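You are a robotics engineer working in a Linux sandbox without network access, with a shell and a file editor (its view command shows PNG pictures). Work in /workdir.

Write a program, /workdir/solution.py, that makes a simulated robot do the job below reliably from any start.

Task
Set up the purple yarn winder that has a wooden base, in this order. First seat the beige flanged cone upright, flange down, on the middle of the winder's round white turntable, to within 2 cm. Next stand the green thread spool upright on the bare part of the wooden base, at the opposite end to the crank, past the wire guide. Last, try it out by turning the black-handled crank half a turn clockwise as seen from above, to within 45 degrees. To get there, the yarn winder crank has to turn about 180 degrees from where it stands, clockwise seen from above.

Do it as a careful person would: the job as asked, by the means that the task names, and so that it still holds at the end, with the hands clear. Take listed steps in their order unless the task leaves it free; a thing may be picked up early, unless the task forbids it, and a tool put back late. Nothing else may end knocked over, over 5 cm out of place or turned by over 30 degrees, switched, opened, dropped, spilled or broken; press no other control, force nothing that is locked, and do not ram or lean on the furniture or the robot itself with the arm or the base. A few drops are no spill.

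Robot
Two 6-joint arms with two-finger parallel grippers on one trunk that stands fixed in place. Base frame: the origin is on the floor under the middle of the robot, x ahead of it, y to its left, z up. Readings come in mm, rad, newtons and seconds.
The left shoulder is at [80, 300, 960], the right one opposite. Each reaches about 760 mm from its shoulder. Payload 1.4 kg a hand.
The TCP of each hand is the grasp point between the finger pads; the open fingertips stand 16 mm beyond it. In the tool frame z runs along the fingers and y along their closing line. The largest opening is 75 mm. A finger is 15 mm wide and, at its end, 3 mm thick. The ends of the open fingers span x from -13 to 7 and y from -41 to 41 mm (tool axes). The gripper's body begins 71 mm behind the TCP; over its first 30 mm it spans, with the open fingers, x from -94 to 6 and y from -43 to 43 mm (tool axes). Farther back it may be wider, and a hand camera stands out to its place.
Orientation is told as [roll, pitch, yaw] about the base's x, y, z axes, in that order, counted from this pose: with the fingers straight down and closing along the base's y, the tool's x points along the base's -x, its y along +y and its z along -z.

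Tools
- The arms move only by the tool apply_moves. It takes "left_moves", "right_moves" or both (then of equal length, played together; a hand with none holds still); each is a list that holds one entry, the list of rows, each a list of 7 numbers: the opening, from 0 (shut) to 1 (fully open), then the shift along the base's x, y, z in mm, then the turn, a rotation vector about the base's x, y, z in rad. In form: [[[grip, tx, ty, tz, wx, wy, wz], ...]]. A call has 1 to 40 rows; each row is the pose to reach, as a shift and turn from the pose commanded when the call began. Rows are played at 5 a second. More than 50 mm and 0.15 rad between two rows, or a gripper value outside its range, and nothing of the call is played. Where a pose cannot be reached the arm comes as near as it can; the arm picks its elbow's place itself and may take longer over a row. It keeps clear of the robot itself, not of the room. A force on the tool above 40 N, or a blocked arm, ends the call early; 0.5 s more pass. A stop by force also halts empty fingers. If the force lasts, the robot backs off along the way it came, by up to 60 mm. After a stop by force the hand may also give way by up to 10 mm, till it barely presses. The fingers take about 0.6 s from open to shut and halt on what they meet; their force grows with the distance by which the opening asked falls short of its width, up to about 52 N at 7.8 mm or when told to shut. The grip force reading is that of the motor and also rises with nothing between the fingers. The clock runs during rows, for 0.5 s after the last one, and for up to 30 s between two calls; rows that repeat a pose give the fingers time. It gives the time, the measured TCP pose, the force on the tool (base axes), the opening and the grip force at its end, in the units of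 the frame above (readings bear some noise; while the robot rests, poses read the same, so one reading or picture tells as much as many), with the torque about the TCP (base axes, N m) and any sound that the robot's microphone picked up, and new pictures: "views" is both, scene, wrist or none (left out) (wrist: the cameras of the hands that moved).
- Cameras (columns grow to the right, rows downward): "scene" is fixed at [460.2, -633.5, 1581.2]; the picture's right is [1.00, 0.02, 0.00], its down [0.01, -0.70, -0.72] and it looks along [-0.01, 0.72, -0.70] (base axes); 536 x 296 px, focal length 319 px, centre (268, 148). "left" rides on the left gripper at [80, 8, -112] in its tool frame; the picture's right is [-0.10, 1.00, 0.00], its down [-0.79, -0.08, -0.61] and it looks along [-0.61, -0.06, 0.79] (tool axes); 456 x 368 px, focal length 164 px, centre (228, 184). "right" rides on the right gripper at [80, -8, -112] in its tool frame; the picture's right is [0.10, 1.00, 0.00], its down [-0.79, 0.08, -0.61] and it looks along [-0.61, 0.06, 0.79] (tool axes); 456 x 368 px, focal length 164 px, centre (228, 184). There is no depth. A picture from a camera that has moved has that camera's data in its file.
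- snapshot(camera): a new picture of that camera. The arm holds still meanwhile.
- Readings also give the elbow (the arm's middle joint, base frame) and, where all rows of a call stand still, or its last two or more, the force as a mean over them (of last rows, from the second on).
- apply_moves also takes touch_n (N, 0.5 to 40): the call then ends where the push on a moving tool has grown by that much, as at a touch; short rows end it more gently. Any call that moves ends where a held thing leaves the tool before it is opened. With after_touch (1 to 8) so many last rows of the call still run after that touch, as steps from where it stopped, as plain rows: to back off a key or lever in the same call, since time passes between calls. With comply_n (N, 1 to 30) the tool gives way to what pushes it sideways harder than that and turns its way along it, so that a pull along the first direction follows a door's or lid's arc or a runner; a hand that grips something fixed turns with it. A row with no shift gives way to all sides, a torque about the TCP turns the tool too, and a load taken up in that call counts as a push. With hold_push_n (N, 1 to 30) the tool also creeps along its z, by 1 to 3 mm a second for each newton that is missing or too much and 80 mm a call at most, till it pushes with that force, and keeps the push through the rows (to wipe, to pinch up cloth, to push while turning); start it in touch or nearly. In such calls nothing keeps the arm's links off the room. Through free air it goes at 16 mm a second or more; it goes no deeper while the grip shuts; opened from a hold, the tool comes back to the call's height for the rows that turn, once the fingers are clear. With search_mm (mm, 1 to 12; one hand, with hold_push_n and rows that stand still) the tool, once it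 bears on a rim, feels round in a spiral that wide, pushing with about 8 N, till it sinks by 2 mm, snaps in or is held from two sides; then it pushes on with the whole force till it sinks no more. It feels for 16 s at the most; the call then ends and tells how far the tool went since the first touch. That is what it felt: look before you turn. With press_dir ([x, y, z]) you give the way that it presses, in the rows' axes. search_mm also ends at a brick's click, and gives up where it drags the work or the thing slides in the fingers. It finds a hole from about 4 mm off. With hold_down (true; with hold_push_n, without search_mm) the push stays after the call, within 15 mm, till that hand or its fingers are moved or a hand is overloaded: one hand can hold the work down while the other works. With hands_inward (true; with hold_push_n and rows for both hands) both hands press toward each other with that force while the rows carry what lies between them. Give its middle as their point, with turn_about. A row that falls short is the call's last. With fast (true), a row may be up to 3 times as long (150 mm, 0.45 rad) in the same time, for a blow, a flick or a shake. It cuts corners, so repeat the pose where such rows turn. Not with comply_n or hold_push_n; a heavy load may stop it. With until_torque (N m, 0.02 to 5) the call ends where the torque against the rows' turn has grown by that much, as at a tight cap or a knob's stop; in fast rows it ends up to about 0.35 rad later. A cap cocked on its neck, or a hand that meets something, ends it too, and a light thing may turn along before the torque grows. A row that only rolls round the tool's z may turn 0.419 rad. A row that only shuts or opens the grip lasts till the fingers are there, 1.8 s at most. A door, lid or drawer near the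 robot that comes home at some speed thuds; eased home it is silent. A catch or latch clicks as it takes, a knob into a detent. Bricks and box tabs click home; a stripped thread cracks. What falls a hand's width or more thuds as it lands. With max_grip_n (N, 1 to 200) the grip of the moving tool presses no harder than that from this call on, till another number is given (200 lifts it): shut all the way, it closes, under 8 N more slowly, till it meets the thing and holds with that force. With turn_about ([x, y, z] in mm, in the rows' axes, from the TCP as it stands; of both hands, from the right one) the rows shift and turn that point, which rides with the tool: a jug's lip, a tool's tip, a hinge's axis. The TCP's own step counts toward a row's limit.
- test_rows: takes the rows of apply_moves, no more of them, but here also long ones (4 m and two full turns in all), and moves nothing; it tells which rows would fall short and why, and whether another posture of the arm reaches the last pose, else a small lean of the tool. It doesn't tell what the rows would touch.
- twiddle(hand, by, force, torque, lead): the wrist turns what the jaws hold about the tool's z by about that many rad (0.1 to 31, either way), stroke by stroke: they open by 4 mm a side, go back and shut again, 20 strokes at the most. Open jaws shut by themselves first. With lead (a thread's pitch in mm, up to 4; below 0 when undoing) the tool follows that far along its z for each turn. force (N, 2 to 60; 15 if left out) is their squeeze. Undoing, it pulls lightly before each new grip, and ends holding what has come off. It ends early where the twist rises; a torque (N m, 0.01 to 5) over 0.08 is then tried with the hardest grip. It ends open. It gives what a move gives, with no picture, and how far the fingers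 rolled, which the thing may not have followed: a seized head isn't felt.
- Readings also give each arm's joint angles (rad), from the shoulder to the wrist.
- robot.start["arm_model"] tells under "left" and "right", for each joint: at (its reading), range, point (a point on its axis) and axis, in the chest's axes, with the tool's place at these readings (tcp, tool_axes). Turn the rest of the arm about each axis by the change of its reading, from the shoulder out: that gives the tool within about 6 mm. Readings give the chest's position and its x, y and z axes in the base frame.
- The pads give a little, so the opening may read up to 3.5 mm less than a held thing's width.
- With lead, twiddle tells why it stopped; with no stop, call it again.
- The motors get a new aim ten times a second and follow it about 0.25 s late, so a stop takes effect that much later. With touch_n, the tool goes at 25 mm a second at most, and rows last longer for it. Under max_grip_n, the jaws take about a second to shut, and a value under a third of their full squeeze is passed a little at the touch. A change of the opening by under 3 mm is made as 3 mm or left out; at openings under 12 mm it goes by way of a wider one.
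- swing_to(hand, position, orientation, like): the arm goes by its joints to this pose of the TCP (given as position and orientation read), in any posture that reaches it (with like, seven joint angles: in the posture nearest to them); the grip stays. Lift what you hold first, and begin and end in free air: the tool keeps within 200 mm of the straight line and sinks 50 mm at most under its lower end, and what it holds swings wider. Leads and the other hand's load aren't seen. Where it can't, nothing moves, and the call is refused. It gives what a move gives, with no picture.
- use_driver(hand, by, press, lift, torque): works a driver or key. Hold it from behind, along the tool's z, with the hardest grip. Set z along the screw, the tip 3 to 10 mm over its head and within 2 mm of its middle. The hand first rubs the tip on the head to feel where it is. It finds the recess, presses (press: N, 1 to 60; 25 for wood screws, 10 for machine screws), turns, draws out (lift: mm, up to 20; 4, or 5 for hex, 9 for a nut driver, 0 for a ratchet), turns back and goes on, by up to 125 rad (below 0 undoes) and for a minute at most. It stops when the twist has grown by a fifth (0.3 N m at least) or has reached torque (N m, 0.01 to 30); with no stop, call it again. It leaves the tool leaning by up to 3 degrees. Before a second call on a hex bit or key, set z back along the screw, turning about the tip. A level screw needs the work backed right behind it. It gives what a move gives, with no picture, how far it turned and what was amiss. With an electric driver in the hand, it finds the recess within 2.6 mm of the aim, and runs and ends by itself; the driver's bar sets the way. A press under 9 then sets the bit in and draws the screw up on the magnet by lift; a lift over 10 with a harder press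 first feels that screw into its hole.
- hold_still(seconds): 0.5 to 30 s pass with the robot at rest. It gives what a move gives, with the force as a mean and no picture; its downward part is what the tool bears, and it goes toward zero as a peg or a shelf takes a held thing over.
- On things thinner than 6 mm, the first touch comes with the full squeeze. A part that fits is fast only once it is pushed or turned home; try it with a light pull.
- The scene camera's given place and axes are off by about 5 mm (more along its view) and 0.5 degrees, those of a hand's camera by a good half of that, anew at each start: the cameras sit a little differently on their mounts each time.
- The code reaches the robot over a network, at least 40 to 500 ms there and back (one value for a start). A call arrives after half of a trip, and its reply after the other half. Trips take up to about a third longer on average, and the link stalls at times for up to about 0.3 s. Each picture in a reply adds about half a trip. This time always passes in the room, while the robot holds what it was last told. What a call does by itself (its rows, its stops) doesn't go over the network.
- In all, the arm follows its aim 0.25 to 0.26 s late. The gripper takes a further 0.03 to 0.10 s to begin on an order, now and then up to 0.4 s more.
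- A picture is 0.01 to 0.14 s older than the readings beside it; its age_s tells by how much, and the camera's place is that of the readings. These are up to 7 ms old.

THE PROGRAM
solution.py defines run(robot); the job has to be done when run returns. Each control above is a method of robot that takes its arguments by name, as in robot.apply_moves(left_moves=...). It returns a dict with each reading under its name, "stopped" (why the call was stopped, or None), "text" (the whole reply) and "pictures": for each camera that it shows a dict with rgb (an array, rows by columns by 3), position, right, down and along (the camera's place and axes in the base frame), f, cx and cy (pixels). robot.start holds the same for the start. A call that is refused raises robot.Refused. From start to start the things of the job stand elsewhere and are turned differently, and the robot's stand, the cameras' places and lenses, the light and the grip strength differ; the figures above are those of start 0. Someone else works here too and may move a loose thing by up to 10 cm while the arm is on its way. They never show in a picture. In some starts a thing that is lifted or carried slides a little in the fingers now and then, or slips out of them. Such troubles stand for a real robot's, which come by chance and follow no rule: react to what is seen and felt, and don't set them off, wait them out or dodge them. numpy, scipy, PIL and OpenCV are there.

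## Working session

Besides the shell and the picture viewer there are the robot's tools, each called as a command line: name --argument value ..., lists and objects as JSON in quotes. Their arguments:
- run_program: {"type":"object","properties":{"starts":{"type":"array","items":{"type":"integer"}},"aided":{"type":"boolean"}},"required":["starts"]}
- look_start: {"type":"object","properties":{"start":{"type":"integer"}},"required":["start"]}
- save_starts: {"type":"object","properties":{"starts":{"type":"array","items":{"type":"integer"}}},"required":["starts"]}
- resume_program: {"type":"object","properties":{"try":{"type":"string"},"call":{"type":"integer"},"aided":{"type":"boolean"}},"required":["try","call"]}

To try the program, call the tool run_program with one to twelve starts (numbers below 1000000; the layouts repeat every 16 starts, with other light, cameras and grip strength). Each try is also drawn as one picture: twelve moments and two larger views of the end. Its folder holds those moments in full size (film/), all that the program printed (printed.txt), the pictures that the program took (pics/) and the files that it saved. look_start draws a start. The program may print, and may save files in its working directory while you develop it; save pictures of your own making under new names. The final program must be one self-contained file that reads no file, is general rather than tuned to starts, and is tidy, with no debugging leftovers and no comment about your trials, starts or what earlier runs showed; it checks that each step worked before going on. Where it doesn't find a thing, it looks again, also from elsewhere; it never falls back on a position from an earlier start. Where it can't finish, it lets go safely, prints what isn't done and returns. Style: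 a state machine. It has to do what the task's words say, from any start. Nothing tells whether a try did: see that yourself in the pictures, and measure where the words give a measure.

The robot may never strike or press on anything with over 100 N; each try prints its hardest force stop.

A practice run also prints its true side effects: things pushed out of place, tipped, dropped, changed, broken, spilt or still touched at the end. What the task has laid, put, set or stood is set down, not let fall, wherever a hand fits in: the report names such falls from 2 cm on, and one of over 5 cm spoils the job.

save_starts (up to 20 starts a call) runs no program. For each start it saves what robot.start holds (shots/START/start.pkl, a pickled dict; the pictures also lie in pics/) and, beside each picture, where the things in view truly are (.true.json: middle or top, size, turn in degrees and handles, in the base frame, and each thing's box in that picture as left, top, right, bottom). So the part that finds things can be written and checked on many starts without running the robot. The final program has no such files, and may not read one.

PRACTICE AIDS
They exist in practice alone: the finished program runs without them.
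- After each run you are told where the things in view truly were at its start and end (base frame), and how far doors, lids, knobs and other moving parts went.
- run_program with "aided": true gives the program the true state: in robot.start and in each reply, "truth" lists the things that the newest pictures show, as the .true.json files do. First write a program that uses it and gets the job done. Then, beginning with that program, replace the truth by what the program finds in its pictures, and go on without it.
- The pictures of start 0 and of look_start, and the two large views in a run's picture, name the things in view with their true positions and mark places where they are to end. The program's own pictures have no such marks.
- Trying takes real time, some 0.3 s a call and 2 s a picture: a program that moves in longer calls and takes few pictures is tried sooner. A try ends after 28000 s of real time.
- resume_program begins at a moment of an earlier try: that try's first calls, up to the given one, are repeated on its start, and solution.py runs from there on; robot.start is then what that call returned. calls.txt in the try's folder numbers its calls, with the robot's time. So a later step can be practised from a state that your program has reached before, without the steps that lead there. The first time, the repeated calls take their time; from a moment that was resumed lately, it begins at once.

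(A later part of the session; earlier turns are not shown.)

View /workdir/dev/v.png

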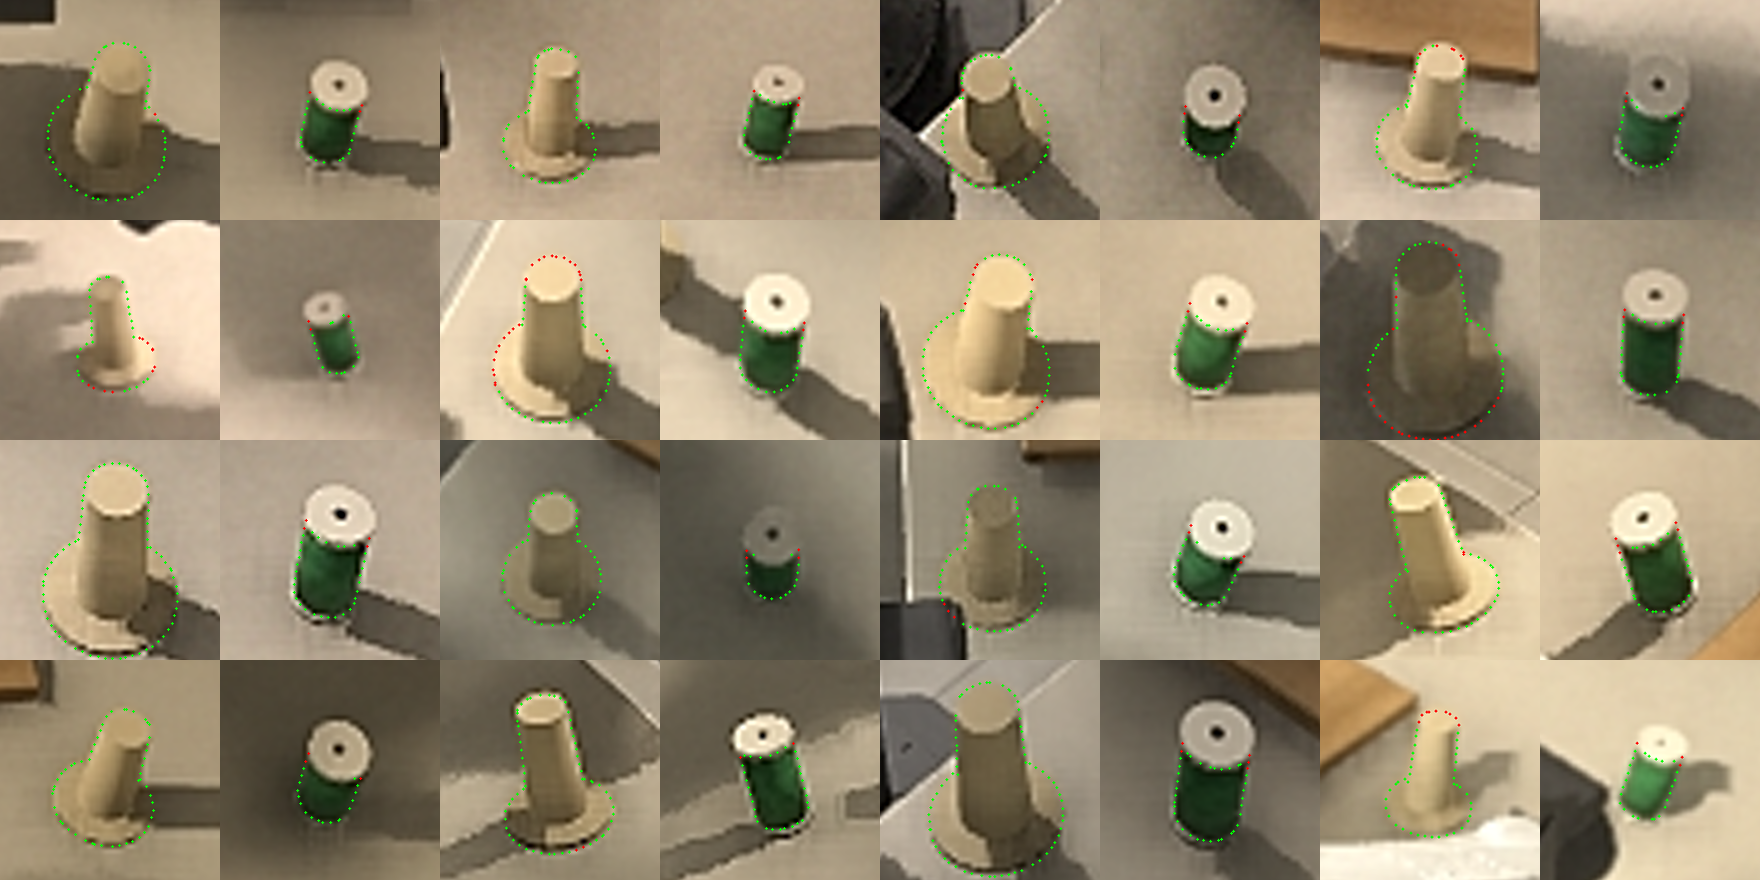

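```bash
cd /workdir/dev && ls -la && cat p1_geom.py p2_shapes.py
```

```text
total 22056
drwxr-xr-x 2 agent agent     4096 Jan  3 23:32 .
drwxr-xr-x 7 agent agent     4096 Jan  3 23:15 ..
-rw-r--r-- 1 agent agent 10649404 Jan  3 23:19 calib.pkl
-rw-r--r-- 1 agent agent     3199 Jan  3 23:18 calib.py
-rw-r--r-- 1 agent agent     3544 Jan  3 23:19 calib2.py
-rw-r--r-- 1 agent agent     1074 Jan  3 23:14 common.py
-rw-r--r-- 1 agent agent     1945 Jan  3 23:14 ex1.py
-rw-r--r-- 1 agent agent     1367 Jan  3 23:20 ex2.py
-rw-r--r-- 1 agent agent     1905 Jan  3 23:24 ex3.py
-rw-r--r-- 1 agent agent      842 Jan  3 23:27 ex4.py
-rw-r--r-- 1 agent agent     1500 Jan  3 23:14 exlib.py
-rw-r--r-- 1 agent agent      914 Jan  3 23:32 lib.py
-rw-r--r-- 1 agent agent     3592 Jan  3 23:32 p1_geom.py
-rw-r--r-- 1 agent agent     4040 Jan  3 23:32 p2_shapes.py
-rw-r--r-- 1 agent agent    14074 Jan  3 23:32 p3_vis.py
-rw-r--r-- 1 agent agent     3136 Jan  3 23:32 p4_kin.py
-rw-r--r-- 1 agent agent     4654 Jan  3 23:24 p5_arm.py
-rw-r--r-- 1 agent agent  2704275 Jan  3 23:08 sc0.png
-rw-r--r-- 1 agent agent  2545244 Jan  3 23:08 sc1.png
-rw-r--r-- 1 agent agent  2555657 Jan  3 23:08 sc2.png
-rw-r--r-- 1 agent agent  2481656 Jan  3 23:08 sc3.png
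-rw-r--r-- 1 agent agent      982 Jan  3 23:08 summ.py
-rw-r--r-- 1 agent agent  1551539 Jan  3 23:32 v.png
-rw-r--r-- 1 agent agent     1119 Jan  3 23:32 z.py
"""Sets up the yarn winder: cone on the turntable, spool on the base, crank half a turn.

Things are found by fitting their outlines in the pictures, hand poses are chosen by a
small reach-and-clearance search, and a state machine checks each step before the next.
Lengths are in mm and angles in rad.
"""
import cv2
import numpy as np
from scipy.spatial import ConvexHull
from scipy.spatial.transform import Rotation

DEG = np.pi / 180
UP = np.array([0.0, 0.0, 1.0])


# ---------------------------------------------------------------- geometry

def norm(v):
    return np.linalg.norm(v, axis=-1)


def unit(v):
    return v / np.maximum(norm(v), 1e-9)[..., None]


def wrap(angle):
    return (angle + np.pi) % (2 * np.pi) - np.pi


def bearing(v):
    return np.arctan2(v[..., 1], v[..., 0])


def rot(vector):
    return Rotation.from_rotvec(vector).as_matrix()


def rotvec(matrix):
    return Rotation.from_matrix(matrix).as_rotvec()


def turn_between(a, b):
    """The shortest rotation vector that takes direction a to direction b."""
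    axis = np.cross(a, b)
    return unit(axis) * np.arctan2(norm(axis), a @ b)


class Pose:
    """A place p and axes R; calling it maps points from its own frame outward."""

    def __init__(self, p=(0, 0, 0), R=np.eye(3)):
        self.p, self.R = np.array(p, float), np.array(R, float)

    def __call__(self, points):
        return np.asarray(points, float) @ self.R.T + self.p

    def __matmul__(self, other):
        return Pose(self(other.p), self.R @ other.R)

    @property
    def inv(self):
        return Pose(-self.p @ self.R, self.R.T)

    @property
    def axis(self):
        return self.R[:, 2]

    def shifted(self, shift):
        return Pose(self.p + shift, self.R)

    def turned(self, vector, about):
        return Pose(about + rot(vector) @ (self.p - about), rot(vector) @ self.R)

    def toward(self, other, part):
        return Pose(self.p + part * (other.p - self.p),
                    rot(part * rotvec(other.R @ self.R.T)) @ self.R)


class Solid:
    """A convex piece of a thing, with the name of its colour if its outline is to be seen."""

    def __init__(self, points, colour=None):
        self.points, self.colour = np.array(points, float), colour
        self.planes = np.unique(ConvexHull(self.points).equations.round(4), axis=0)

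    def distance(self, points):
        return (points @ self.planes[:, :3].T + self.planes[:, 3]).max(-1)

    def hides(self, eye, points):
        """Which of the points lie in or behind this solid as seen from the eye."""
        height = self.planes[:, :3] @ eye + self.planes[:, 3]
        slope = (points - eye) @ self.planes[:, :3].T + 1e-9
        enters = np.where(slope < 0, -height / slope, 0).max(1)
        leaves = np.where(slope > 0, -height / slope, 1).min(1)
        return (np.minimum(leaves, 1) - enters) * norm(points - eye) > 1


def drum(radius, low, high, colour=None, top_radius=None, at=(0, 0)):
    angles = np.linspace(0, 2 * np.pi, 24, endpoint=False)
    return Solid([(at[0] + r * np.cos(a), at[1] + r * np.sin(a), z)
                  for r, z in ((radius, low), (top_radius or radius, high)) for a in angles], colour)


def corners(low, high):
    return np.where(list(np.ndindex(2, 2, 2)), high, low).astype(float)


def block(low, high, rounding, colour=None):
    """A box with rounded edges."""
    middle, half = np.add(high, low) / 2, np.subtract(high, low) / 2 - rounding
    return Solid([middle + corner * (half + rounding * way)
                  for corner in corners(-1, 1) for way in unit(corners(0, 1)[1:])], colour)


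# ---------------------------------------------------------------- shapes

# The winder's frame lies on the counter under the middle of its base, y toward the crank.
BASE_BOX = ((-75, -160, 0), (75, 160, 16))
BODY_BOX = ((-41, -21, 0), (41, 141, 60))
TURNTABLE_BOX = ((-30, -15, 0), (30, 45, 68))
COUNTER_BOX = ((-3000, -3000, -900), (3000, 3000, 0))
BOXES = np.array([COUNTER_BOX, BASE_BOX, BODY_BOX, TURNTABLE_BOX], float)
TURNTABLE = np.array([0.0, 15, 68])
BARE_END = np.array([0.0, -114, 16])
CRANK_HUB = np.array([0.0, 110, 0])
CRANK_LENGTH = 45
WINDER = [
    block(*BASE_BOX, 4, "wood"),
    block((-40.5, -20, 16), (40.5, 141, 36), 6.5, "white"),
    block((-39.5, -19.5, 37), (39.5, 139.5, 59.5), 11, "purple"),
    drum(33, 63.5, 68.5, "white", at=TURNTABLE),
]
KNOB = [drum(7.7, 80.5, 109.5, "dark")]

# Slender obstacles are rows of balls: x, y, z, radius.
WIRE_BALLS = np.array([(-50, -60, z, 4) for z in range(24, 133, 12)]
                      + [(-45, -53, 138, 6), (-33, -50, 139, 6), (-37, -37, 139, 6)], float)
KNOB_BALLS = np.array([(0, 0, 86, 9), (0, 0, 102, 10)], float)

FULL_OPENING = 75
PAD = np.array([-3.0, 0, 1])  # the middle of the finger pads, in the tool's frame


def knob_place(angle):
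    """The knob in the winder's frame; the angle counts clockwise as seen from above."""
    return Pose(CRANK_HUB + CRANK_LENGTH * np.array([-np.cos(angle), np.sin(angle), 0]))


class Item:
    """A loose round thing. Its frame has z along its axis, from the middle of its foot."""

    def __init__(self, name, solids, bands, grip_height, width, goal, tolerance):
        self.name, self.solids, self.bands = name, solids, np.array(bands, float)
        self.grip_height, self.width, self.goal, self.tolerance = grip_height, width, goal, tolerance
        self.points = np.vstack([solid.points for solid in solids])
        self.foot, _, self.height = self.points.max(0)
        spine = [(0, 0, z, width / 2 + 2) for z in np.linspace(10, self.height - 10, 5)]
        self.balls = np.array(spine + [(*point, 3) for point in solids[0].points[:24:3]])
        self.pose = None


def make_items():
    cone = [drum(27, 0, 3.5, "beige"), drum(15, 3.5, 70, "beige", top_radius=12)]
    spool = [drum(13.5, 0, 4, "white"), drum(12.6, 4, 52, "green"), drum(13.5, 52, 56, "white")]
    return (Item("cone", cone, [(2, 27), (22, 19), (42, 13), (62, 12)], 50, 26, TURNTABLE, 12),
            Item("spool", spool, [(10, 12), (22, 12), (34, 12)], 40, 26, BARE_END, 28))


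def fingers(width, sections, colour=None):
    """Both fingers in the tool's frame, from sections: z, least x, greatest x, thickness."""
    return [Solid([(x, side * (width / 2 + y), z) for z, back, front, thick in sections
                   for x in (back, front) for y in (0, thick)], colour) for side in (1, -1)]


def fingertips(width):
    return (fingers(width, [(16, -10, 6.5, 2.5), (-8, -22, 6.5, 11)], "dark")
            + fingers(width - 8, [(-2, -22, 9, 18), (-60, -90, 9, 40)]))


class Hand:
    """The room that a hand takes up, with its camera and with what it holds."""

    def __init__(self, width, eye, item=None, hold=None):
        self.seen = fingers(width, [(16, -12, 7, 3), (-55, -45, 7, 28), (-71, -92, 7, 28)])
        self.seen.append(Solid(corners((-94, -45, -100), (7, 45, -62))))
        self.seen.append(Solid(corners((-140, -35, -260), (-12, 35, -100))))
        lens = eye + [4, 0, -6]
        self.solids = self.seen + [Solid(np.vstack([corners(lens - 11, lens + 11),
                                                    corners((-20, -6, -140), (-10, 6, -125))]))]
        tips = np.vstack([finger.points for finger in self.seen[:2]])
        self.balls = np.array([(*lens, 15)] + [(*point, 0) for point in tips[tips[:, 0] > -20]])
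        if item:
            self.solids += [Solid(hold(solid.points[::3] * [1.05, 1.05, 1])) for solid in item.solids]
            self.balls = np.vstack([self.balls, placed(item.balls, hold)])


def placed(balls, pose):
    return np.column_stack([pose(balls[:, :3]), balls[:, 3]])
```

```bash
cd /workdir/dev && cat p3_vis.py
```

```text
# ---------------------------------------------------------------- seeing

# Hues are (yellowness, redness) against the picture's grey: palest, fullest, and the scatter.
COLOURS = {
    "wood": ((0.26, 0.17), (0.38, 0.24), 0.08),
    "purple": ((-0.38, 0.13), (-0.65, 0.22), 0.16),
    "white": ((-0.02, 0.0), (0.08, 0.05), 0.11),
    "beige": ((0.18, 0.06), (0.28, 0.10), 0.055),
    "green": ((0.25, -0.28), (0.50, -0.70), 0.16),
}


def unlikeness(hues, colour):
    pale, full, scatter = COLOURS[colour]
    span = np.subtract(full, pale)
    part = np.clip((hues - pale) @ span / (span @ span), 0, 1)
    return norm(hues - pale - part[..., None] * span) / scatter


def sample(image, pixels):
    flat = pixels.reshape(-1, pixels.shape[-2], 2).astype(np.float32)
    parts = [cv2.remap(image, flat[i:i + 30000], None, cv2.INTER_LINEAR,
                       borderMode=cv2.BORDER_REPLICATE) for i in range(0, len(flat), 30000)]
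    return np.concatenate(parts).reshape(pixels.shape[:-1] + image.shape[2:])


class View:
    """One picture, its camera, and its colours freed from light and shade."""

    def __init__(self, picture):
        axes = np.column_stack([picture["right"], picture["down"], picture["along"]])
        self.camera = Pose(picture["position"], rot(rotvec(axes)))
        self.f = picture["f"]
        self.centre = np.array([picture["cx"], picture["cy"]]) - 0.5
        rgb = cv2.GaussianBlur(np.asarray(picture["rgb"], np.float32), (0, 0), 0.7) + 10
        self.size = np.array(rgb.shape[1::-1])
        level = np.log(rgb) - 0.2 * np.log(1 - (rgb / 272) ** 4)
        hue = np.dstack([level[..., 1] - level[..., 2], level[..., 0] - level[..., 1]])
        self.light = np.log(rgb.max(2))
        lit = self.light > np.percentile(self.light, 35)
        self.light -= np.median(self.light[lit])
        self.hue = hue - np.median(hue[lit], axis=0)
        self.mix = rgb - 0.7 * rgb.mean(2, keepdims=True)
        self.free = np.zeros(rgb.shape[:2], np.float32)
        self.free[2:-2, 2:-2] = 1
        self.maps = {}

    def project(self, points):
        local = self.camera.inv(points)
        return self.centre + self.f * local[..., :2] / np.maximum(local[..., 2:], 1)

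    def ray(self, pixels):
        return unit(np.insert((pixels - self.centre) / self.f, 2, 1, axis=-1)) @ self.camera.R.T

    def likeness(self, colour):
        if colour not in self.maps:
            like = np.exp(-unlikeness(self.hue, colour) ** 2 / 2).astype(np.float32)
            self.maps[colour] = cv2.morphologyEx(like, cv2.MORPH_OPEN, np.ones((3, 3)))
        return self.maps[colour]

    def rim(self, points):
        """The edges, as pairs of points, that make up the outline of a convex solid."""
        local = points - self.camera.p
        faces = ConvexHull(np.vstack([np.zeros(3), local]), qhull_options="QJ").simplices
        return points[np.sort(faces[(faces == 0).any(1)], axis=1)[:, 1:] - 1]

    def outline(self, points, count):
        """Evenly spread points in view on a convex solid's outline, with outward normals."""
        edges = self.rim(points)
        steps = np.linspace(0, 1, 41)[:, None]
        line = edges[:, :1] + steps * (edges[:, 1:] - edges[:, :1])
        pixels = self.project(line)
        along = np.diff(pixels, axis=1).reshape(-1, 2)
        middles = (line[:, 1:] + line[:, :-1]).reshape(-1, 3) / 2
        inside = ((pixels > 0) & (pixels < self.size - 1)).all(-1)
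        length = np.cumsum(norm(along) * (inside[:, 1:] & inside[:, :-1]).ravel())
        if not len(length) or length[-1] < 8:
            return np.zeros((0, 3)), np.zeros((0, 2))
        pick = np.searchsorted(length, np.arange(0.5, length[-1], max(1.5, length[-1] / count)))
        spots, normals = middles[pick], unit(along[pick, ::-1] * [1, -1])
        inward = self.project(spots + 0.01 * (points.mean(0) - spots)) - self.project(spots)
        return spots, -normals * np.sign((normals * inward).sum(1))[:, None]

    def edges(self, pixels, normals, colour, reach):
        """How far along each normal the colour ends, and how clearly (0 to 1)."""
        offsets = np.arange(-reach - 3, reach + 3.25, 0.5)
        line = pixels[:, None] + offsets[:, None] * normals[:, None]
        if colour == "dark":
            light = sample(self.light, line)
            unlike = np.maximum(light - np.clip(light.min(1, keepdims=True) + 0.2, -1.4, -0.5), 0) / 0.35
        else:
            unlike = unlikeness(sample(self.hue, line), colour)
        free = sample(self.free, line)
        index = np.arange(6, len(offsets) - 6)
        inner = np.minimum(unlike[:, index - 3], unlike[:, index - 5])
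        outer = np.maximum(unlike[:, index + 3], unlike[:, index + 5])
        clear = np.clip((outer - inner - 0.4) / 0.8, 0, 1) * np.exp(-(inner / 1.3) ** 4)
        clear *= free[:, index - 3] * free[:, index + 3]
        step = np.maximum(unlike[:, index + 2] - unlike[:, index - 2], 0)
        best = (clear * np.sqrt(step) * np.exp(-(offsets[index] / reach) ** 2 / 3)).argmax(1)
        rows = np.arange(len(pixels))
        blend = sample(self.mix, line)[rows[:, None], index[best][:, None] + np.arange(-4, 5)]
        blend -= blend[:, -1:]
        share = (blend * blend[:, :1]).sum(-1) / ((blend[:, :1] ** 2).sum(-1) + 1e-6)
        fine = (np.clip(share, 0, 1).sum(1) - 4.5) / 2
        return offsets[index[best]] + fine, clear[rows, best] * (best > 0) * (best < len(index) - 1)

    def cover(self, solids, pose):
        """Leaves out of account the part of the picture that these solids fill."""
        for solid in solids:
            pixels = self.project(pose(solid.points)).clip(-9000, 9000).round().astype(np.int32)
            cv2.fillConvexPoly(self.free, cv2.convexHull(pixels), 0)
            cv2.polylines(self.free, [cv2.convexHull(pixels)], True, 0, 2)

    def measure(self, solids, pose, reach, others=()):
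        """Compares the visible outline of a posed thing with the picture.

        Gives outline points, their normals, the offsets to the edges found, and their clearness.
        """
        found = [np.zeros((0, 7))]
        pieces = [(piece, place.inv) for thing, place in [(solids, pose), *others] for piece in thing]
        for solid in solids:
            spots, normals = self.outline(pose(solid.points), 90) if solid.colour else ([], [])
            if not len(spots):
                continue
            pixels = self.project(spots)
            shown = sample(self.free, pixels[None])[0] > 0.99
            stands_out = np.full(len(spots), solid.colour != "white")
            beyond = self.camera.p + 3000 * self.ray(pixels + 1.5 * normals)
            for piece, back in pieces:
                if piece is not solid:
                    shown &= ~piece.hides(back(self.camera.p), back(spots))
                    beside = piece.hides(back(self.camera.p), back(beyond))
                    if piece.colour in (solid.colour, None):
                        shown &= ~beside
                    stands_out |= beside
            offset, clear = self.edges(pixels, normals, solid.colour, reach)
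            found.append(np.column_stack([spots, normals, offset, clear])[shown & stands_out])
        found = np.vstack(found)
        return found[:, :3], found[:, 3:5], found[:, 5], found[:, 6]

    def fit(self, solids, pose, slack, prior=None, others=(), reaches=(9, 7, 5, 4, 3, 3)):
        """Moves a pose until the thing's outline lies on the picture's edges.

        slack is how far its middle may shift and its axes may turn from the prior pose.
        Gives the pose and the share of the visible outline that agrees with it.
        """
        prior = prior or pose
        middle = np.vstack([solid.points for solid in solids]).mean(0)
        stiffness = np.diag(1 / np.square(slack))
        for reach in reaches:
            spots, normals, offset, clear = self.measure(solids, pose, reach, others)
            if clear.sum() < 5:
                return pose, 0.0
            local = self.camera.inv(spots)
            slope = np.column_stack([normals, -(normals * local[:, :2]).sum(1) / local[:, 2]])
            slope = self.f / local[:, 2:] * slope @ self.camera.R.T
            slope = np.hstack([slope, np.cross(spots - pose(middle), slope)])
            strayed = np.append(pose(middle) - prior(middle), rotvec(pose.R @ prior.R.T))
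            step = np.zeros(6)
            for width in np.geomspace(reach, max(0.7, reach / 5), 5):
                weight = clear / (1 + ((offset - slope @ step) / width) ** 2) ** 2
                step = np.linalg.solve(slope.T * weight @ slope + stiffness,
                                       slope.T @ (weight * offset) - stiffness @ strayed)
            pose = pose.turned(step[3:], pose(middle)).shifted(step[:3])
        agrees = (np.abs(offset - slope @ step) < 1.5) & (clear > 0.3)
        self.dbg = (spots, normals, offset - slope @ step, clear, offset)
        return pose, agrees.sum() / (len(spots) + 3)


def peaks(scores, places, count, apart):
    """Indices of the best scores whose places lie apart."""
    scores, found = scores.copy(), []
    while len(found) < count and len(scores) and scores.max() > 0.2:
        found.append(scores.argmax())
        scores[norm(places - places[found[-1]]) < apart] = 0
    return found


def grid(*ranges):
    return np.stack(np.meshgrid(*ranges, indexing="ij"), -1).reshape(-1, len(ranges)).astype(float)


def winder_scores(view, p, R):
    """How well the picture's colours match the winder at each of many poses."""
    def mean(colour, points):
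        pixels = view.project(p[:, None] + points @ np.swapaxes(R, -1, -2))
        free = sample(view.free, pixels)
        return (sample(view.likeness(colour), pixels) * free).sum(1) / (free.sum(1) + 0.3 * len(points))

    wood = np.vstack([grid([-60, 0, 60], [-145, -110, -75], [16]), grid([-62, 62], [-30, 60, 145], [16])])
    around = np.vstack([grid([-95, 95], [-140, -70, 0, 70], [8]), grid([-50, 0, 50], [-182], [8])])
    purple = np.vstack([grid([-25, 0, 25], [62, 85, 128], [58]), grid([-34, 34], [-12, 45, 90], [50])])
    return (mean("wood", wood) - mean("wood", around) + mean("purple", purple)
            - mean("purple", TURNTABLE + grid([-14, 14], [-14, 14], [0])) / 2)


def find_winder(view):
    """Searches a whole picture for the winder, from its purple patches."""
    _, _, stats, middles = cv2.connectedComponentsWithStats(
        (view.likeness("purple") * view.free > 0.6).astype(np.uint8))
    best, best_share = None, 0.55
    for patch in 1 + np.argsort(-stats[1:, cv2.CC_STAT_AREA])[:4]:
        distance = view.f * np.sqrt(7500 / stats[patch, cv2.CC_STAT_AREA])
        tries = grid(distance * np.geomspace(0.5, 1.5, 16), np.arange(0, 360, 6) * DEG, [30, 55, 80, 105])
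        R = rot(tries[:, 1:2] * UP)
        p = view.camera.p + tries[:, :1] * view.ray(middles[patch]) - 50 * UP - tries[:, 2:] * R[:, :, 1]
        for k in peaks(winder_scores(view, p, R) - 0.4, p, 2, 40):
            pose, share = view.fit(WINDER, Pose(p[k], R[k]), [200] * 3 + [1e-4, 1e-4, 1],
                                   reaches=(12, 9, 7, 5, 4, 3, 3))
            if share > best_share:
                best, best_share = pose, share
    return best


def track_winder(view, guess, others):
    """Finds the winder near a guessed pose in a hand camera's picture."""
    slack = [15] * 3 + [3 * DEG] * 3
    if len(view.measure(WINDER, guess, 3, others)[0]) < 70:
        return None
    pose, share = view.fit(WINDER, guess, slack, others=others)
    if share < 0.75:
        swings = rot(grid(*[np.arange(-12, 12.5) * DEG] * 2, np.array([-4, 0, 4]) * DEG) @ view.camera.R.T)
        p, R = view.camera.p + swings @ (guess.p - view.camera.p), swings @ guess.R
        k = winder_scores(view, p, R).argmax()
        again = view.fit(WINDER, Pose(p[k], R[k]), slack, guess, others, (16, 14, 12, 9, 7, 5, 4, 3, 3))
        pose, share = max((pose, share), again, key=lambda fit: fit[1])
    return pose if share > 0.6 else None


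def item_scores(view, item, p, axis):
    """How well the item's colour fills its outline, and ends there, at each of many poses."""
    heights, radii = item.bands.T
    spine = p[:, None] + heights[:, None] * axis[:, None]
    sight = spine - view.camera.p
    across = unit(np.cross(axis[:, None], sight))
    inner = 0.55 * radii[:, None] * across
    outer = (radii + 3 + 2 * norm(sight) / view.f)[..., None] * across
    like = view.likeness(item.solids[1].colour) * view.free
    inside = sample(like, view.project(np.hstack([spine, spine + inner, spine - inner])))
    outside = sample(like, view.project(np.hstack([spine + outer, spine - outer])))
    return inside.mean(1) - outside.mean(1)


def best_item_fit(view, item, p, R, slack, others, tries=4):
    """Fits the item from the likeliest of many poses; gives the best pose and its share."""
    scores = item_scores(view, item, p, R[:, :, 2])
    best, best_merit = (None, 0.0), 0.0
    for k in peaks(scores, np.hstack([p, 30 * R[:, :, 2]]), tries, 25):
        pose, share = view.fit(item.solids, Pose(p[k], R[k]), slack, others=others,
                               reaches=np.clip([10, 7, 5, 4, 3], 3, 4 + 6 * view.f // norm(p[k] - view.camera.p)))
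        merit = share + item_scores(view, item, pose.p[None], pose.axis[None])[0] / 2
        if merit > best_merit and abs(pose.p[2] - p[k, 2]) < 3 * slack[2] + 3:
            best, best_merit = (pose, share), merit
    return best


def crank_angle(view, winder, others, angles):
    """The likeliest of these crank angles, refined, and the knob's pose; None if not seen."""
    def agreement(angle):
        spots, _, offset, clear = view.measure(KNOB, winder @ knob_place(angle), 5, others)
        return (clear / (1 + (offset / 2) ** 2)).sum() / (len(spots) + 5)

    guess = winder @ knob_place(max(angles, key=agreement))
    knob, share = view.fit(KNOB, guess, [4, 4, 2, 1e-3, 1e-3, 1e-3], others=others, reaches=(5, 4, 3))
    if share < 0.5:
        return None, None
    return wrap(np.pi - bearing(winder.inv(knob.p) - CRANK_HUB)), knob
```

```bash
cd /workdir/dev && cat p4_kin.py p5_arm.py common.py lib.py
```

```text
# ---------------------------------------------------------------- arms

FINGERS_DOWN = np.diag([-1.0, 1.0, -1.0])


class Kinematics:
    """Closed-form joint solution of one arm, with the link lengths of its arm model.

    The joints are: swivel, shoulder, elbow, wrist pitch, wrist yaw, roll.
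    """

    def __init__(self, model, chest):
        point, axis = np.array(model["point"]), unit(np.array(model["axis"]))
        self.foot = chest(point[0])
        self.shoulder = np.array([norm(point[1, :2] - point[0, :2]), chest(point[1])[2]])
        upper, fore = point[3] - point[1], point[4] - point[3]
        self.upper, self.fore = norm(upper), norm(fore)
        wrist = point[5] + axis[5] * ((point[6] - point[5]) @ axis[5])
        self.palm = norm(wrist - point[4])
        self.wrist = (wrist - model["tcp"]) @ np.array(model["tool_axes"]).T
        straight = model["at"][3] - norm(turn_between(upper, fore))
        span = np.array(model["range"])
        self.low, self.high = np.array([
            (-2.5, 2.5), span[1], (0, span[3, 1] - straight), span[4] + straight,
            span[5] - np.pi / 2, span[6]]).T

    def solve(self, p, R):
        """Joints for tool poses, and the room (mm) left before the reach or a joint ends."""
        wrist = p + R @ self.wrist
        swivel = bearing(wrist - self.foot)
        out = np.stack([np.cos(swivel), np.sin(swivel), 0 * swivel], -1)
        side, fingers = np.cross(UP, out), R[..., 2]
        pitch = np.pi - np.arctan2((fingers * out).sum(-1), -fingers[..., 2])
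        yaw = np.arcsin(np.clip((fingers * side).sum(-1), -1, 1))
        unrolled = np.cos(pitch)[..., None] * out - np.sin(pitch)[..., None] * UP
        roll = np.arctan2((np.cross(unrolled, R[..., 0]) * fingers).sum(-1),
                          (unrolled * R[..., 0]).sum(-1))
        far = norm((wrist - self.foot)[..., :2]) - self.shoulder[0] - self.palm * np.sin(pitch)
        high = wrist[..., 2] - self.shoulder[1] - self.palm * np.cos(pitch)
        span = np.hypot(far, high)
        elbow = np.arccos(np.clip((span ** 2 - self.upper ** 2 - self.fore ** 2)
                                  / (2 * self.upper * self.fore), -1, 1))
        shoulder = np.arctan2(far, high) - np.arctan2(self.fore * np.sin(elbow),
                                                      self.upper + self.fore * np.cos(elbow))
        joints = np.stack([swivel, shoulder, elbow, pitch - shoulder - elbow, yaw, roll], -1)
        room = np.minimum(np.delete(joints - self.low, 2, -1).min(-1), (self.high - joints).min(-1))
        return joints, np.minimum(self.upper + self.fore - span, 150 * room)

    def tool(self, joints):
        swivel, shoulder, elbow, pitch, yaw, roll = joints
        slopes = np.cumsum([shoulder, elbow, pitch])
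        links = np.array([self.upper, self.fore, self.palm])
        far, high = self.shoulder + [links @ np.sin(slopes), links @ np.cos(slopes)]
        R = Rotation.from_euler("ZYX", [swivel, slopes[2], -yaw]).as_matrix() @ rot(UP * roll)
        wrist = rot(UP * swivel) @ [far, 0, high] + self.foot * [1, 1, 0]
        return Pose(wrist - R @ self.wrist, R)


class Arm:
    """Moves one soft arm along true tool poses, leading each joint by its friction lag."""

    def __init__(self, robot, side):
        self.robot, self.side, self.reply = robot, side, robot.start
        chest = Pose(robot.start["chest position"], np.transpose(robot.start["chest axes"]))
        self.kinematics = Kinematics(robot.start["arm_model"][side], chest)
        self.error = Pose()  # the true tool in the frame of the tool as read
        self.home = self.command = self.read
        self.opening = FULL_OPENING
        self.lag = np.outer([-1, 1], [0.15, 0.7, 0.8, 0.7, 0.3, 0.3]) * DEG

    @property
    def read(self):
        turn = Rotation.from_euler("xyz", self.reply[self.side + "_orientation"]).as_matrix()
        return Pose(self.reply[self.side + "_position"], turn @ FINGERS_DOWN)

    @property
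    def pose(self):
        return self.read @ self.error

    @property
    def width(self):
        return self.reply[self.side + "_grip_width"]

    def joints(self, pose):
        return self.kinematics.solve(pose.p, pose.R)[0]

    def room(self, p, R):
        """How far inside the arm's range true tool poses lie."""
        back = self.error.inv
        return self.kinematics.solve(p + R @ back.p, R @ back.R)[1]

    def play(self, commands, **options):
        """Sends commanded poses as rows. False if the robot stopped on the way."""
        for first in range(0, len(commands), 40):
            line = [self.command] + commands[first:first + 40]
            rows = [np.r_[self.opening / FULL_OPENING, pose.p - self.command.p,
                          rotvec(pose.R @ self.command.R.T)].tolist() for pose in line[1:]]
            self.reply = self.robot.apply_moves(**{self.side + "_moves": [rows]}, **options)
            self.command = line[-1]
            if "out of reach" in self.reply["text"]:
                self.command = self.read
            elif self.reply["stopped"]:
                passed = [a.toward(b, part) for a, b in zip(line, line[1:])
                          for part in np.linspace(0, 1, 9)]
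                self.command = min(passed, key=lambda pose: norm(pose.p - self.read.p))
            if self.reply["stopped"]:
                return False
        return True

    def follow(self, poses, **options):
        """Goes through true tool poses, one to a row, and learns the lags from the outcome."""
        before = last = self.joints(self.read)
        lead = self.joints(self.command) - before
        commands = [self.command]
        for pose in poses:
            joints = self.joints(pose @ self.error.inv)
            step, last = joints - last, joints
            wanted = np.where(step > 0, self.lag[1], self.lag[0])
            lead += (wanted - lead) * np.minimum(np.abs(step) / (0.12 * DEG), 1)
            commands += between(commands[-1], self.kinematics.tool(joints + lead), 48)
        if not self.play(commands[1:] + commands[-1:], **options):
            return False
        after = self.joints(self.read)
        crept = ((after - before) * np.sign(step) > 0.05 * DEG) & (np.abs(step) < 3 * DEG)
        for joint in np.flatnonzero(np.abs(step) > 0.12 * DEG):
            way, trail = int(step[joint] > 0), (last + lead - after)[joint]
            if crept[joint] or abs(trail) > abs(self.lag[way, joint]):
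                self.lag[way, joint] += 0.5 * np.clip(trail - self.lag[way, joint], -0.5 * DEG, 0.5 * DEG)
        return True

    def move(self, *goals, step=30, **options):
        corners = [self.pose, *goals]
        return self.follow([pose for a, b in zip(corners, goals) for pose in between(a, b, step)],
                           **options)

    def settle(self, goal, step=10, within=2.0):
        """Moves slowly to a pose and corrects what is left over."""
        for _ in range(3):
            if not self.move(goal, step=step):
                return False
            if norm(self.pose.p - goal.p) < within:
                break
        return True

    def grip(self, opening, force=None):
        self.opening = opening
        self.play([self.command] * 2, **({"max_grip_n": force} if force else {}))


def between(a, b, step):
    """Poses along the straight way from a to b, at most one step apart."""
    span = max(norm(b.p - a.p), 330 * norm(rotvec(b.R @ a.R.T)))
    count = max(1, int(np.ceil(span / step)))
    return [a.toward(b, (k + 1) / count) for k in range(count)]


def aim(heading, tilt):
    """Tool axes with the fingers leaning from straight down toward a heading."""
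    angles = np.stack(np.broadcast_arrays(-tilt, heading), -1)
    return Rotation.from_euler("yz", angles).as_matrix() @ FINGERS_DOWN


import json,pickle,numpy as np,cv2,os
def truth(s):
    T={}
    for c in ['scene','left','right']:
        for t in json.load(open(f'/workdir/shots/{s}/pics/000_{c}.true.json'))['things']:
            T[t['name']+('_top' if 'top' in t else '')]=t
    return T
def tdict(l):
    return {t['name']+('_top' if 'top' in t else ''):t for t in l}
def start(s): return pickle.load(open(f'/workdir/shots/{s}/start.pkl','rb'))
def proj(p,X):
    d=np.asarray(X,float)-p['position']
    z=d@p['along']
    return np.stack([p['cx']+p['f']*(d@p['right'])/z,p['cy']+p['f']*(d@p['down'])/z],-1)
def sheet(ims,n):
    h=max(i.shape[0] for i in ims);w=max(i.shape[1] for i in ims)
    ims=[np.pad(i,((0,h-i.shape[0]),(0,w-i.shape[1]),(0,0))) for i in ims]
    while len(ims)%n: ims.append(np.zeros_like(ims[0]))
    return np.vstack([np.hstack(ims[i:i+n]) for i in range(0,len(ims),n)])
def crop(rgb,c,r,k):
    M=np.array([[k,0,k*(r-c[0]+.5)-.5],[0,k,k*(r-c[1]+.5)-.5]],float)
    return cv2.warpAffine(np.ascontiguousarray(rgb[...,::-1]),M,(int(2*r*k),int(2*r*k)),flags=cv2.INTER_CUBIC)
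from common import *
import glob
for f in sorted(glob.glob('/workdir/dev/p[0-9]_*.py')): exec(compile(open(f).read(),f,'exec'))
np.set_printoptions(precision=1,suppress=True,linewidth=200)
def wpose(T):
    a=np.array(T["yarn winder's yarn stand_top"]['top']);b=np.array(T['yarn winder crank']['pivot']);c=np.array(T['yarn winder spindle_top']['top'])
    yaw=bearing(b-a)-np.pi/2;R=rot(UP*yaw);p=(a+b+c-R[:,1]*15)/3;p[2]=a[2]-16
    return Pose(p,R)
def tool(r,h): return Pose(r[h+'_position'],Rotation.from_euler('xyz',r[h+'_orientation']).as_matrix()@np.diag([-1.,1,-1]))
def draw(v,im,k=2):
    s,n,res,cl,off=v.dbg
    for px,r,c in zip(v.project(s),res,cl):
        cv2.circle(im,tuple(int(x) for x in ((px+.5)*k)),1,(0,255,0) if abs(r)<1.5 and c>.3 else (0,0,255),-1)
    return im
def big(pic,k=2): return cv2.resize(np.ascontiguousarray(pic['rgb'][...,::-1]),None,fx=k,fy=k,interpolation=cv2.INTER_CUBIC)
```

```bash
cd /workdir && cat dev/exlib.py dev/ex3.py dev/z.py; ls runs runs/003_start1 runs/003_start1/pics | head -80; cat runs/003_start1/calls.txt | head -30
```

```text
import numpy as np, pickle
from scipy.spatial.transform import Rotation as Rot
R0=np.diag([-1.,1.,-1.])
def pose_of(r,h):
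    return np.array(r[h+'_position'],float), Rot.from_euler('xyz',r[h+'_orientation']).as_matrix()@R0
def aim(az,tilt):
    return Rot.from_euler('yz',[-tilt,az],degrees=True).as_matrix()@R0
LOG=[]
class Arm:
    def __init__(s,robot,h):
        s.robot=robot;s.h=h;s.p,s.R=pose_of(robot.start,h);s.cp,s.cR=s.p.copy(),s.R.copy();s.g=1.
    def go(s,p,R=None,g=None,step=35,tag='',**kw):
        R=s.cR if R is None else R
        if g is not None:s.g=g
        d=np.array(p)-s.cp;w=Rot.from_matrix(R@s.cR.T).as_rotvec()
        n=int(max(1,np.ceil(np.linalg.norm(d)/step),np.ceil(np.linalg.norm(w)/.13)))
        rows=[[s.g,*(d*k/n),*(w*k/n)] for k in list(range(1,n+1))+[n]]
        r=s.robot.apply_moves(**{s.h+'_moves':[[[float(x) for x in q] for q in rows]]},**kw)
        s.cp,s.cR=np.array(p,float),R
        s.p,s.R=pose_of(r,s.h)
        print(tag,s.h,r['time_s'],'cmd',s.cp.round(1),'err',(s.p-s.cp).round(1),Rot.from_matrix(s.R@s.cR.T).as_rotvec(degrees=True).round(1),'F',r[s.h+'_contact_force'],'w',r[s.h+'_grip_width'],r[s.h+'_gripper_force'],r['stopped'])
        if r['stopped']: print(r['text']); s.cp,s.cR=s.p.copy(),s.R.copy()
        r['tag']=tag;r['hand']=s.h;r['cmd']=(s.cp,s.cR);LOG.append(r)
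        return r
def tdict(l): return {t['name']+('_top' if 'top' in t else ''):t for t in l}
def save(): pickle.dump([dict(r) for r in LOG],open('log.pkl','wb'))
import pickle
FULL_OPENING=75
def tdict(l): return {t['name']+('_top' if 'top' in t else ''):t for t in l}
def run(robot):
    np.set_printoptions(precision=1,suppress=True,linewidth=200)
    T=tdict(robot.start['truth']);A=Arm(robot,'left')
    def rep(tag,g):
        T.update(tdict(A.reply['truth']))
        print(tag,'err',A.pose.p-g.p,'w',A.width,A.reply['left_gripper_force'],'ang',T['yarn winder crank']['now'],'knob',np.array(T['yarn winder crank']['handles'][0])-A.pose.p,T['yarn winder']['centre'][:2],A.reply['stopped'] or '')
    A.move(A.pose.shifted(UP*90),Pose([450,300,1060],aim(0,45*DEG)))
    R=A.command.R
    for room in (8,4,2,.5):
        q=A.joints(A.command);p=A.command.p.copy()
        while A.room(p,R)>room:p[0]+=.25
        print(room,robot.test_rows(left_moves=[[[1,*(p-A.command.p),0,0,0]]])['text'][:150])
    c=np.array(T["yarn winder crank"]['handles'][0])+[0,0,3];pv=np.array(T["yarn winder crank"]['pivot']);pv[2]=c[2]
    R=aim(-5*DEG,55*DEG)
    knob=lambda a:pv+rot(-UP*a*DEG)@(c-pv)
    g=Pose(c-R[:,2]*60,R);A.move(g);rep('hover',g)
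    g=Pose(c,R);A.move(g,step=10);rep('at',g)
    A.grip(24)
    a0=0
    for a in (15,30,45,60,30,0):
        P=[Pose(knob(x),R) for x in np.linspace(a0,a,4)[1:]];A.follow(P);rep(f'cage{a}',P[-1]);a0=a
    for f in (1,2,3):
        a0=T['yarn winder crank']['now'];g=Pose(knob(a0),R);A.grip(35);A.settle(g);rep('re',g)
        A.grip(0,f);rep(f'shut{f}',g)
        for k in range(2):
            P=[Pose(knob(x),R) for x in np.linspace(a0,a0+30,5)[1:]];A.follow(P);a0+=30;rep(f'grip{f} {a0}',P[-1])
    A.grip(35);g=A.pose.shifted([-20,0,60]);A.move(g);rep('off',g)
    print(A.lag/DEG)
    for d in([0,0,-5],[0,0,5],[5,0,0],[-5,0,0],[0,5,0],[0,-5,0],[0,0,20],[0,0,-20],[-20,0,20],[20,0,-20],[-3,2,2],[2,-3,-3]):
        g=A.pose.shifted(d);A.move(g,step=10);print(d,A.pose.p-g.p,rotvec(A.pose.R@g.R.T)/DEG)
    print(A.lag/DEG)
from lib import *
import time
ims=[]
for s in range(16):
    T=truth(s);v=View(start(s)['pictures']['scene']);t=time.time();W=find_winder(v);Wt=wpose(T)
    o=[s,W.p-Wt.p,round(rotvec(W.R@Wt.R.T)[2]/DEG,1)]
    for it,n in zip(make_items(),('yarn cone','thread spool')):
        p=W(grid(np.arange(-200,400,6),np.arange(-750,600,6),[0]));R=np.broadcast_to(np.eye(3),(len(p),3,3))
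        P,sh=best_item_fit(v,it,p,R,[10,10,1,1e-3,1e-3,1e-3],[(WINDER,W)])
        v.fit(it.solids,P,[1e-3]*6,others=[(WINDER,W)],reaches=(3,));ims.append(crop(draw(v,big(start(s)['pictures']['scene'],5),5)[...,::-1],v.project(P([0,0,30]))*5,110,1))
        tr=Wt.inv(T[n]['centre'])[:2]
        far=norm(p-P.p)>50;P2,sh2=best_item_fit(v,it,p[far],R[far],[10,10,1,1e-3,1e-3,1e-3],[(WINDER,W)])
        sc=lambda P:0 if P is None else round(float(item_scores(v,it,P.p[None],P.axis[None])[0]),2)
        o+=['|',tr.round(),W.inv(P.p)[:2]-tr,round(sh,2),sc(P),'2nd',round(sh2,2),sc(P2)]
    a,_=crank_angle(v,W,[],np.arange(0,360,6)*DEG)
    print(*o,a if a is None else round(a/DEG),round(time.time()-t,1))
cv2.imwrite('v.png',sheet(ims,8))
runs:
002_start0
003_start1
004_start1
004_start5
005_start12

runs/003_start1:
calls.txt
film
film.png
log.pkl
pics
printed.txt
solution.py

runs/003_start1/pics:
000_left.json
000_left.png
000_right.json
000_right.png
000_scene.json
000_scene.png
006_right.json
006_right.png
006_scene.json
006_scene.png
009_right.json
009_right.png
009_scene.json
009_scene.png
017_right.json
017_right.png
017_scene.json
017_scene.png
021_left.json
021_left.png
022_left.json
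022_left.png
022_scene.json
022_scene.png
023_left.json
023_left.png
027_left.json
027_left.png
027_scene.json
027_scene.png
030_left.json
030_left.png
030_scene.json
030_scene.png
033_left.json
033_left.png
033_scene.json
033_scene.png
034_left.json
034_left.png
035_left.json
035_left.png
035_scene.json
035_scene.png
1 1.4 s apply_moves
2 3.8 s apply_moves
3 5.3 s apply_moves
4 7.6 s apply_moves
5 10.5 s apply_moves
6 11.8 s apply_moves
7 12.9 s apply_moves
8 14.0 s apply_moves
9 15.3 s apply_moves
10 16.4 s apply_moves
11 17.5 s apply_moves
12 18.6 s apply_moves
13 19.7 s apply_moves
14 20.8 s apply_moves
15 21.9 s apply_moves
16 24.0 s apply_moves
17 26.9 s apply_moves
18 28.6 s apply_moves
19 30.2 s apply_moves
20 36.0 s apply_moves
21 37.6 s apply_moves
22 39.0 s apply_moves
23 40.5 s apply_moves
24 42.2 s apply_moves
25 43.7 s apply_moves
26 45.3 s apply_moves
27 47.0 s apply_moves
28 48.5 s apply_moves
29 49.9 s apply_moves
30 51.6 s apply_moves
```

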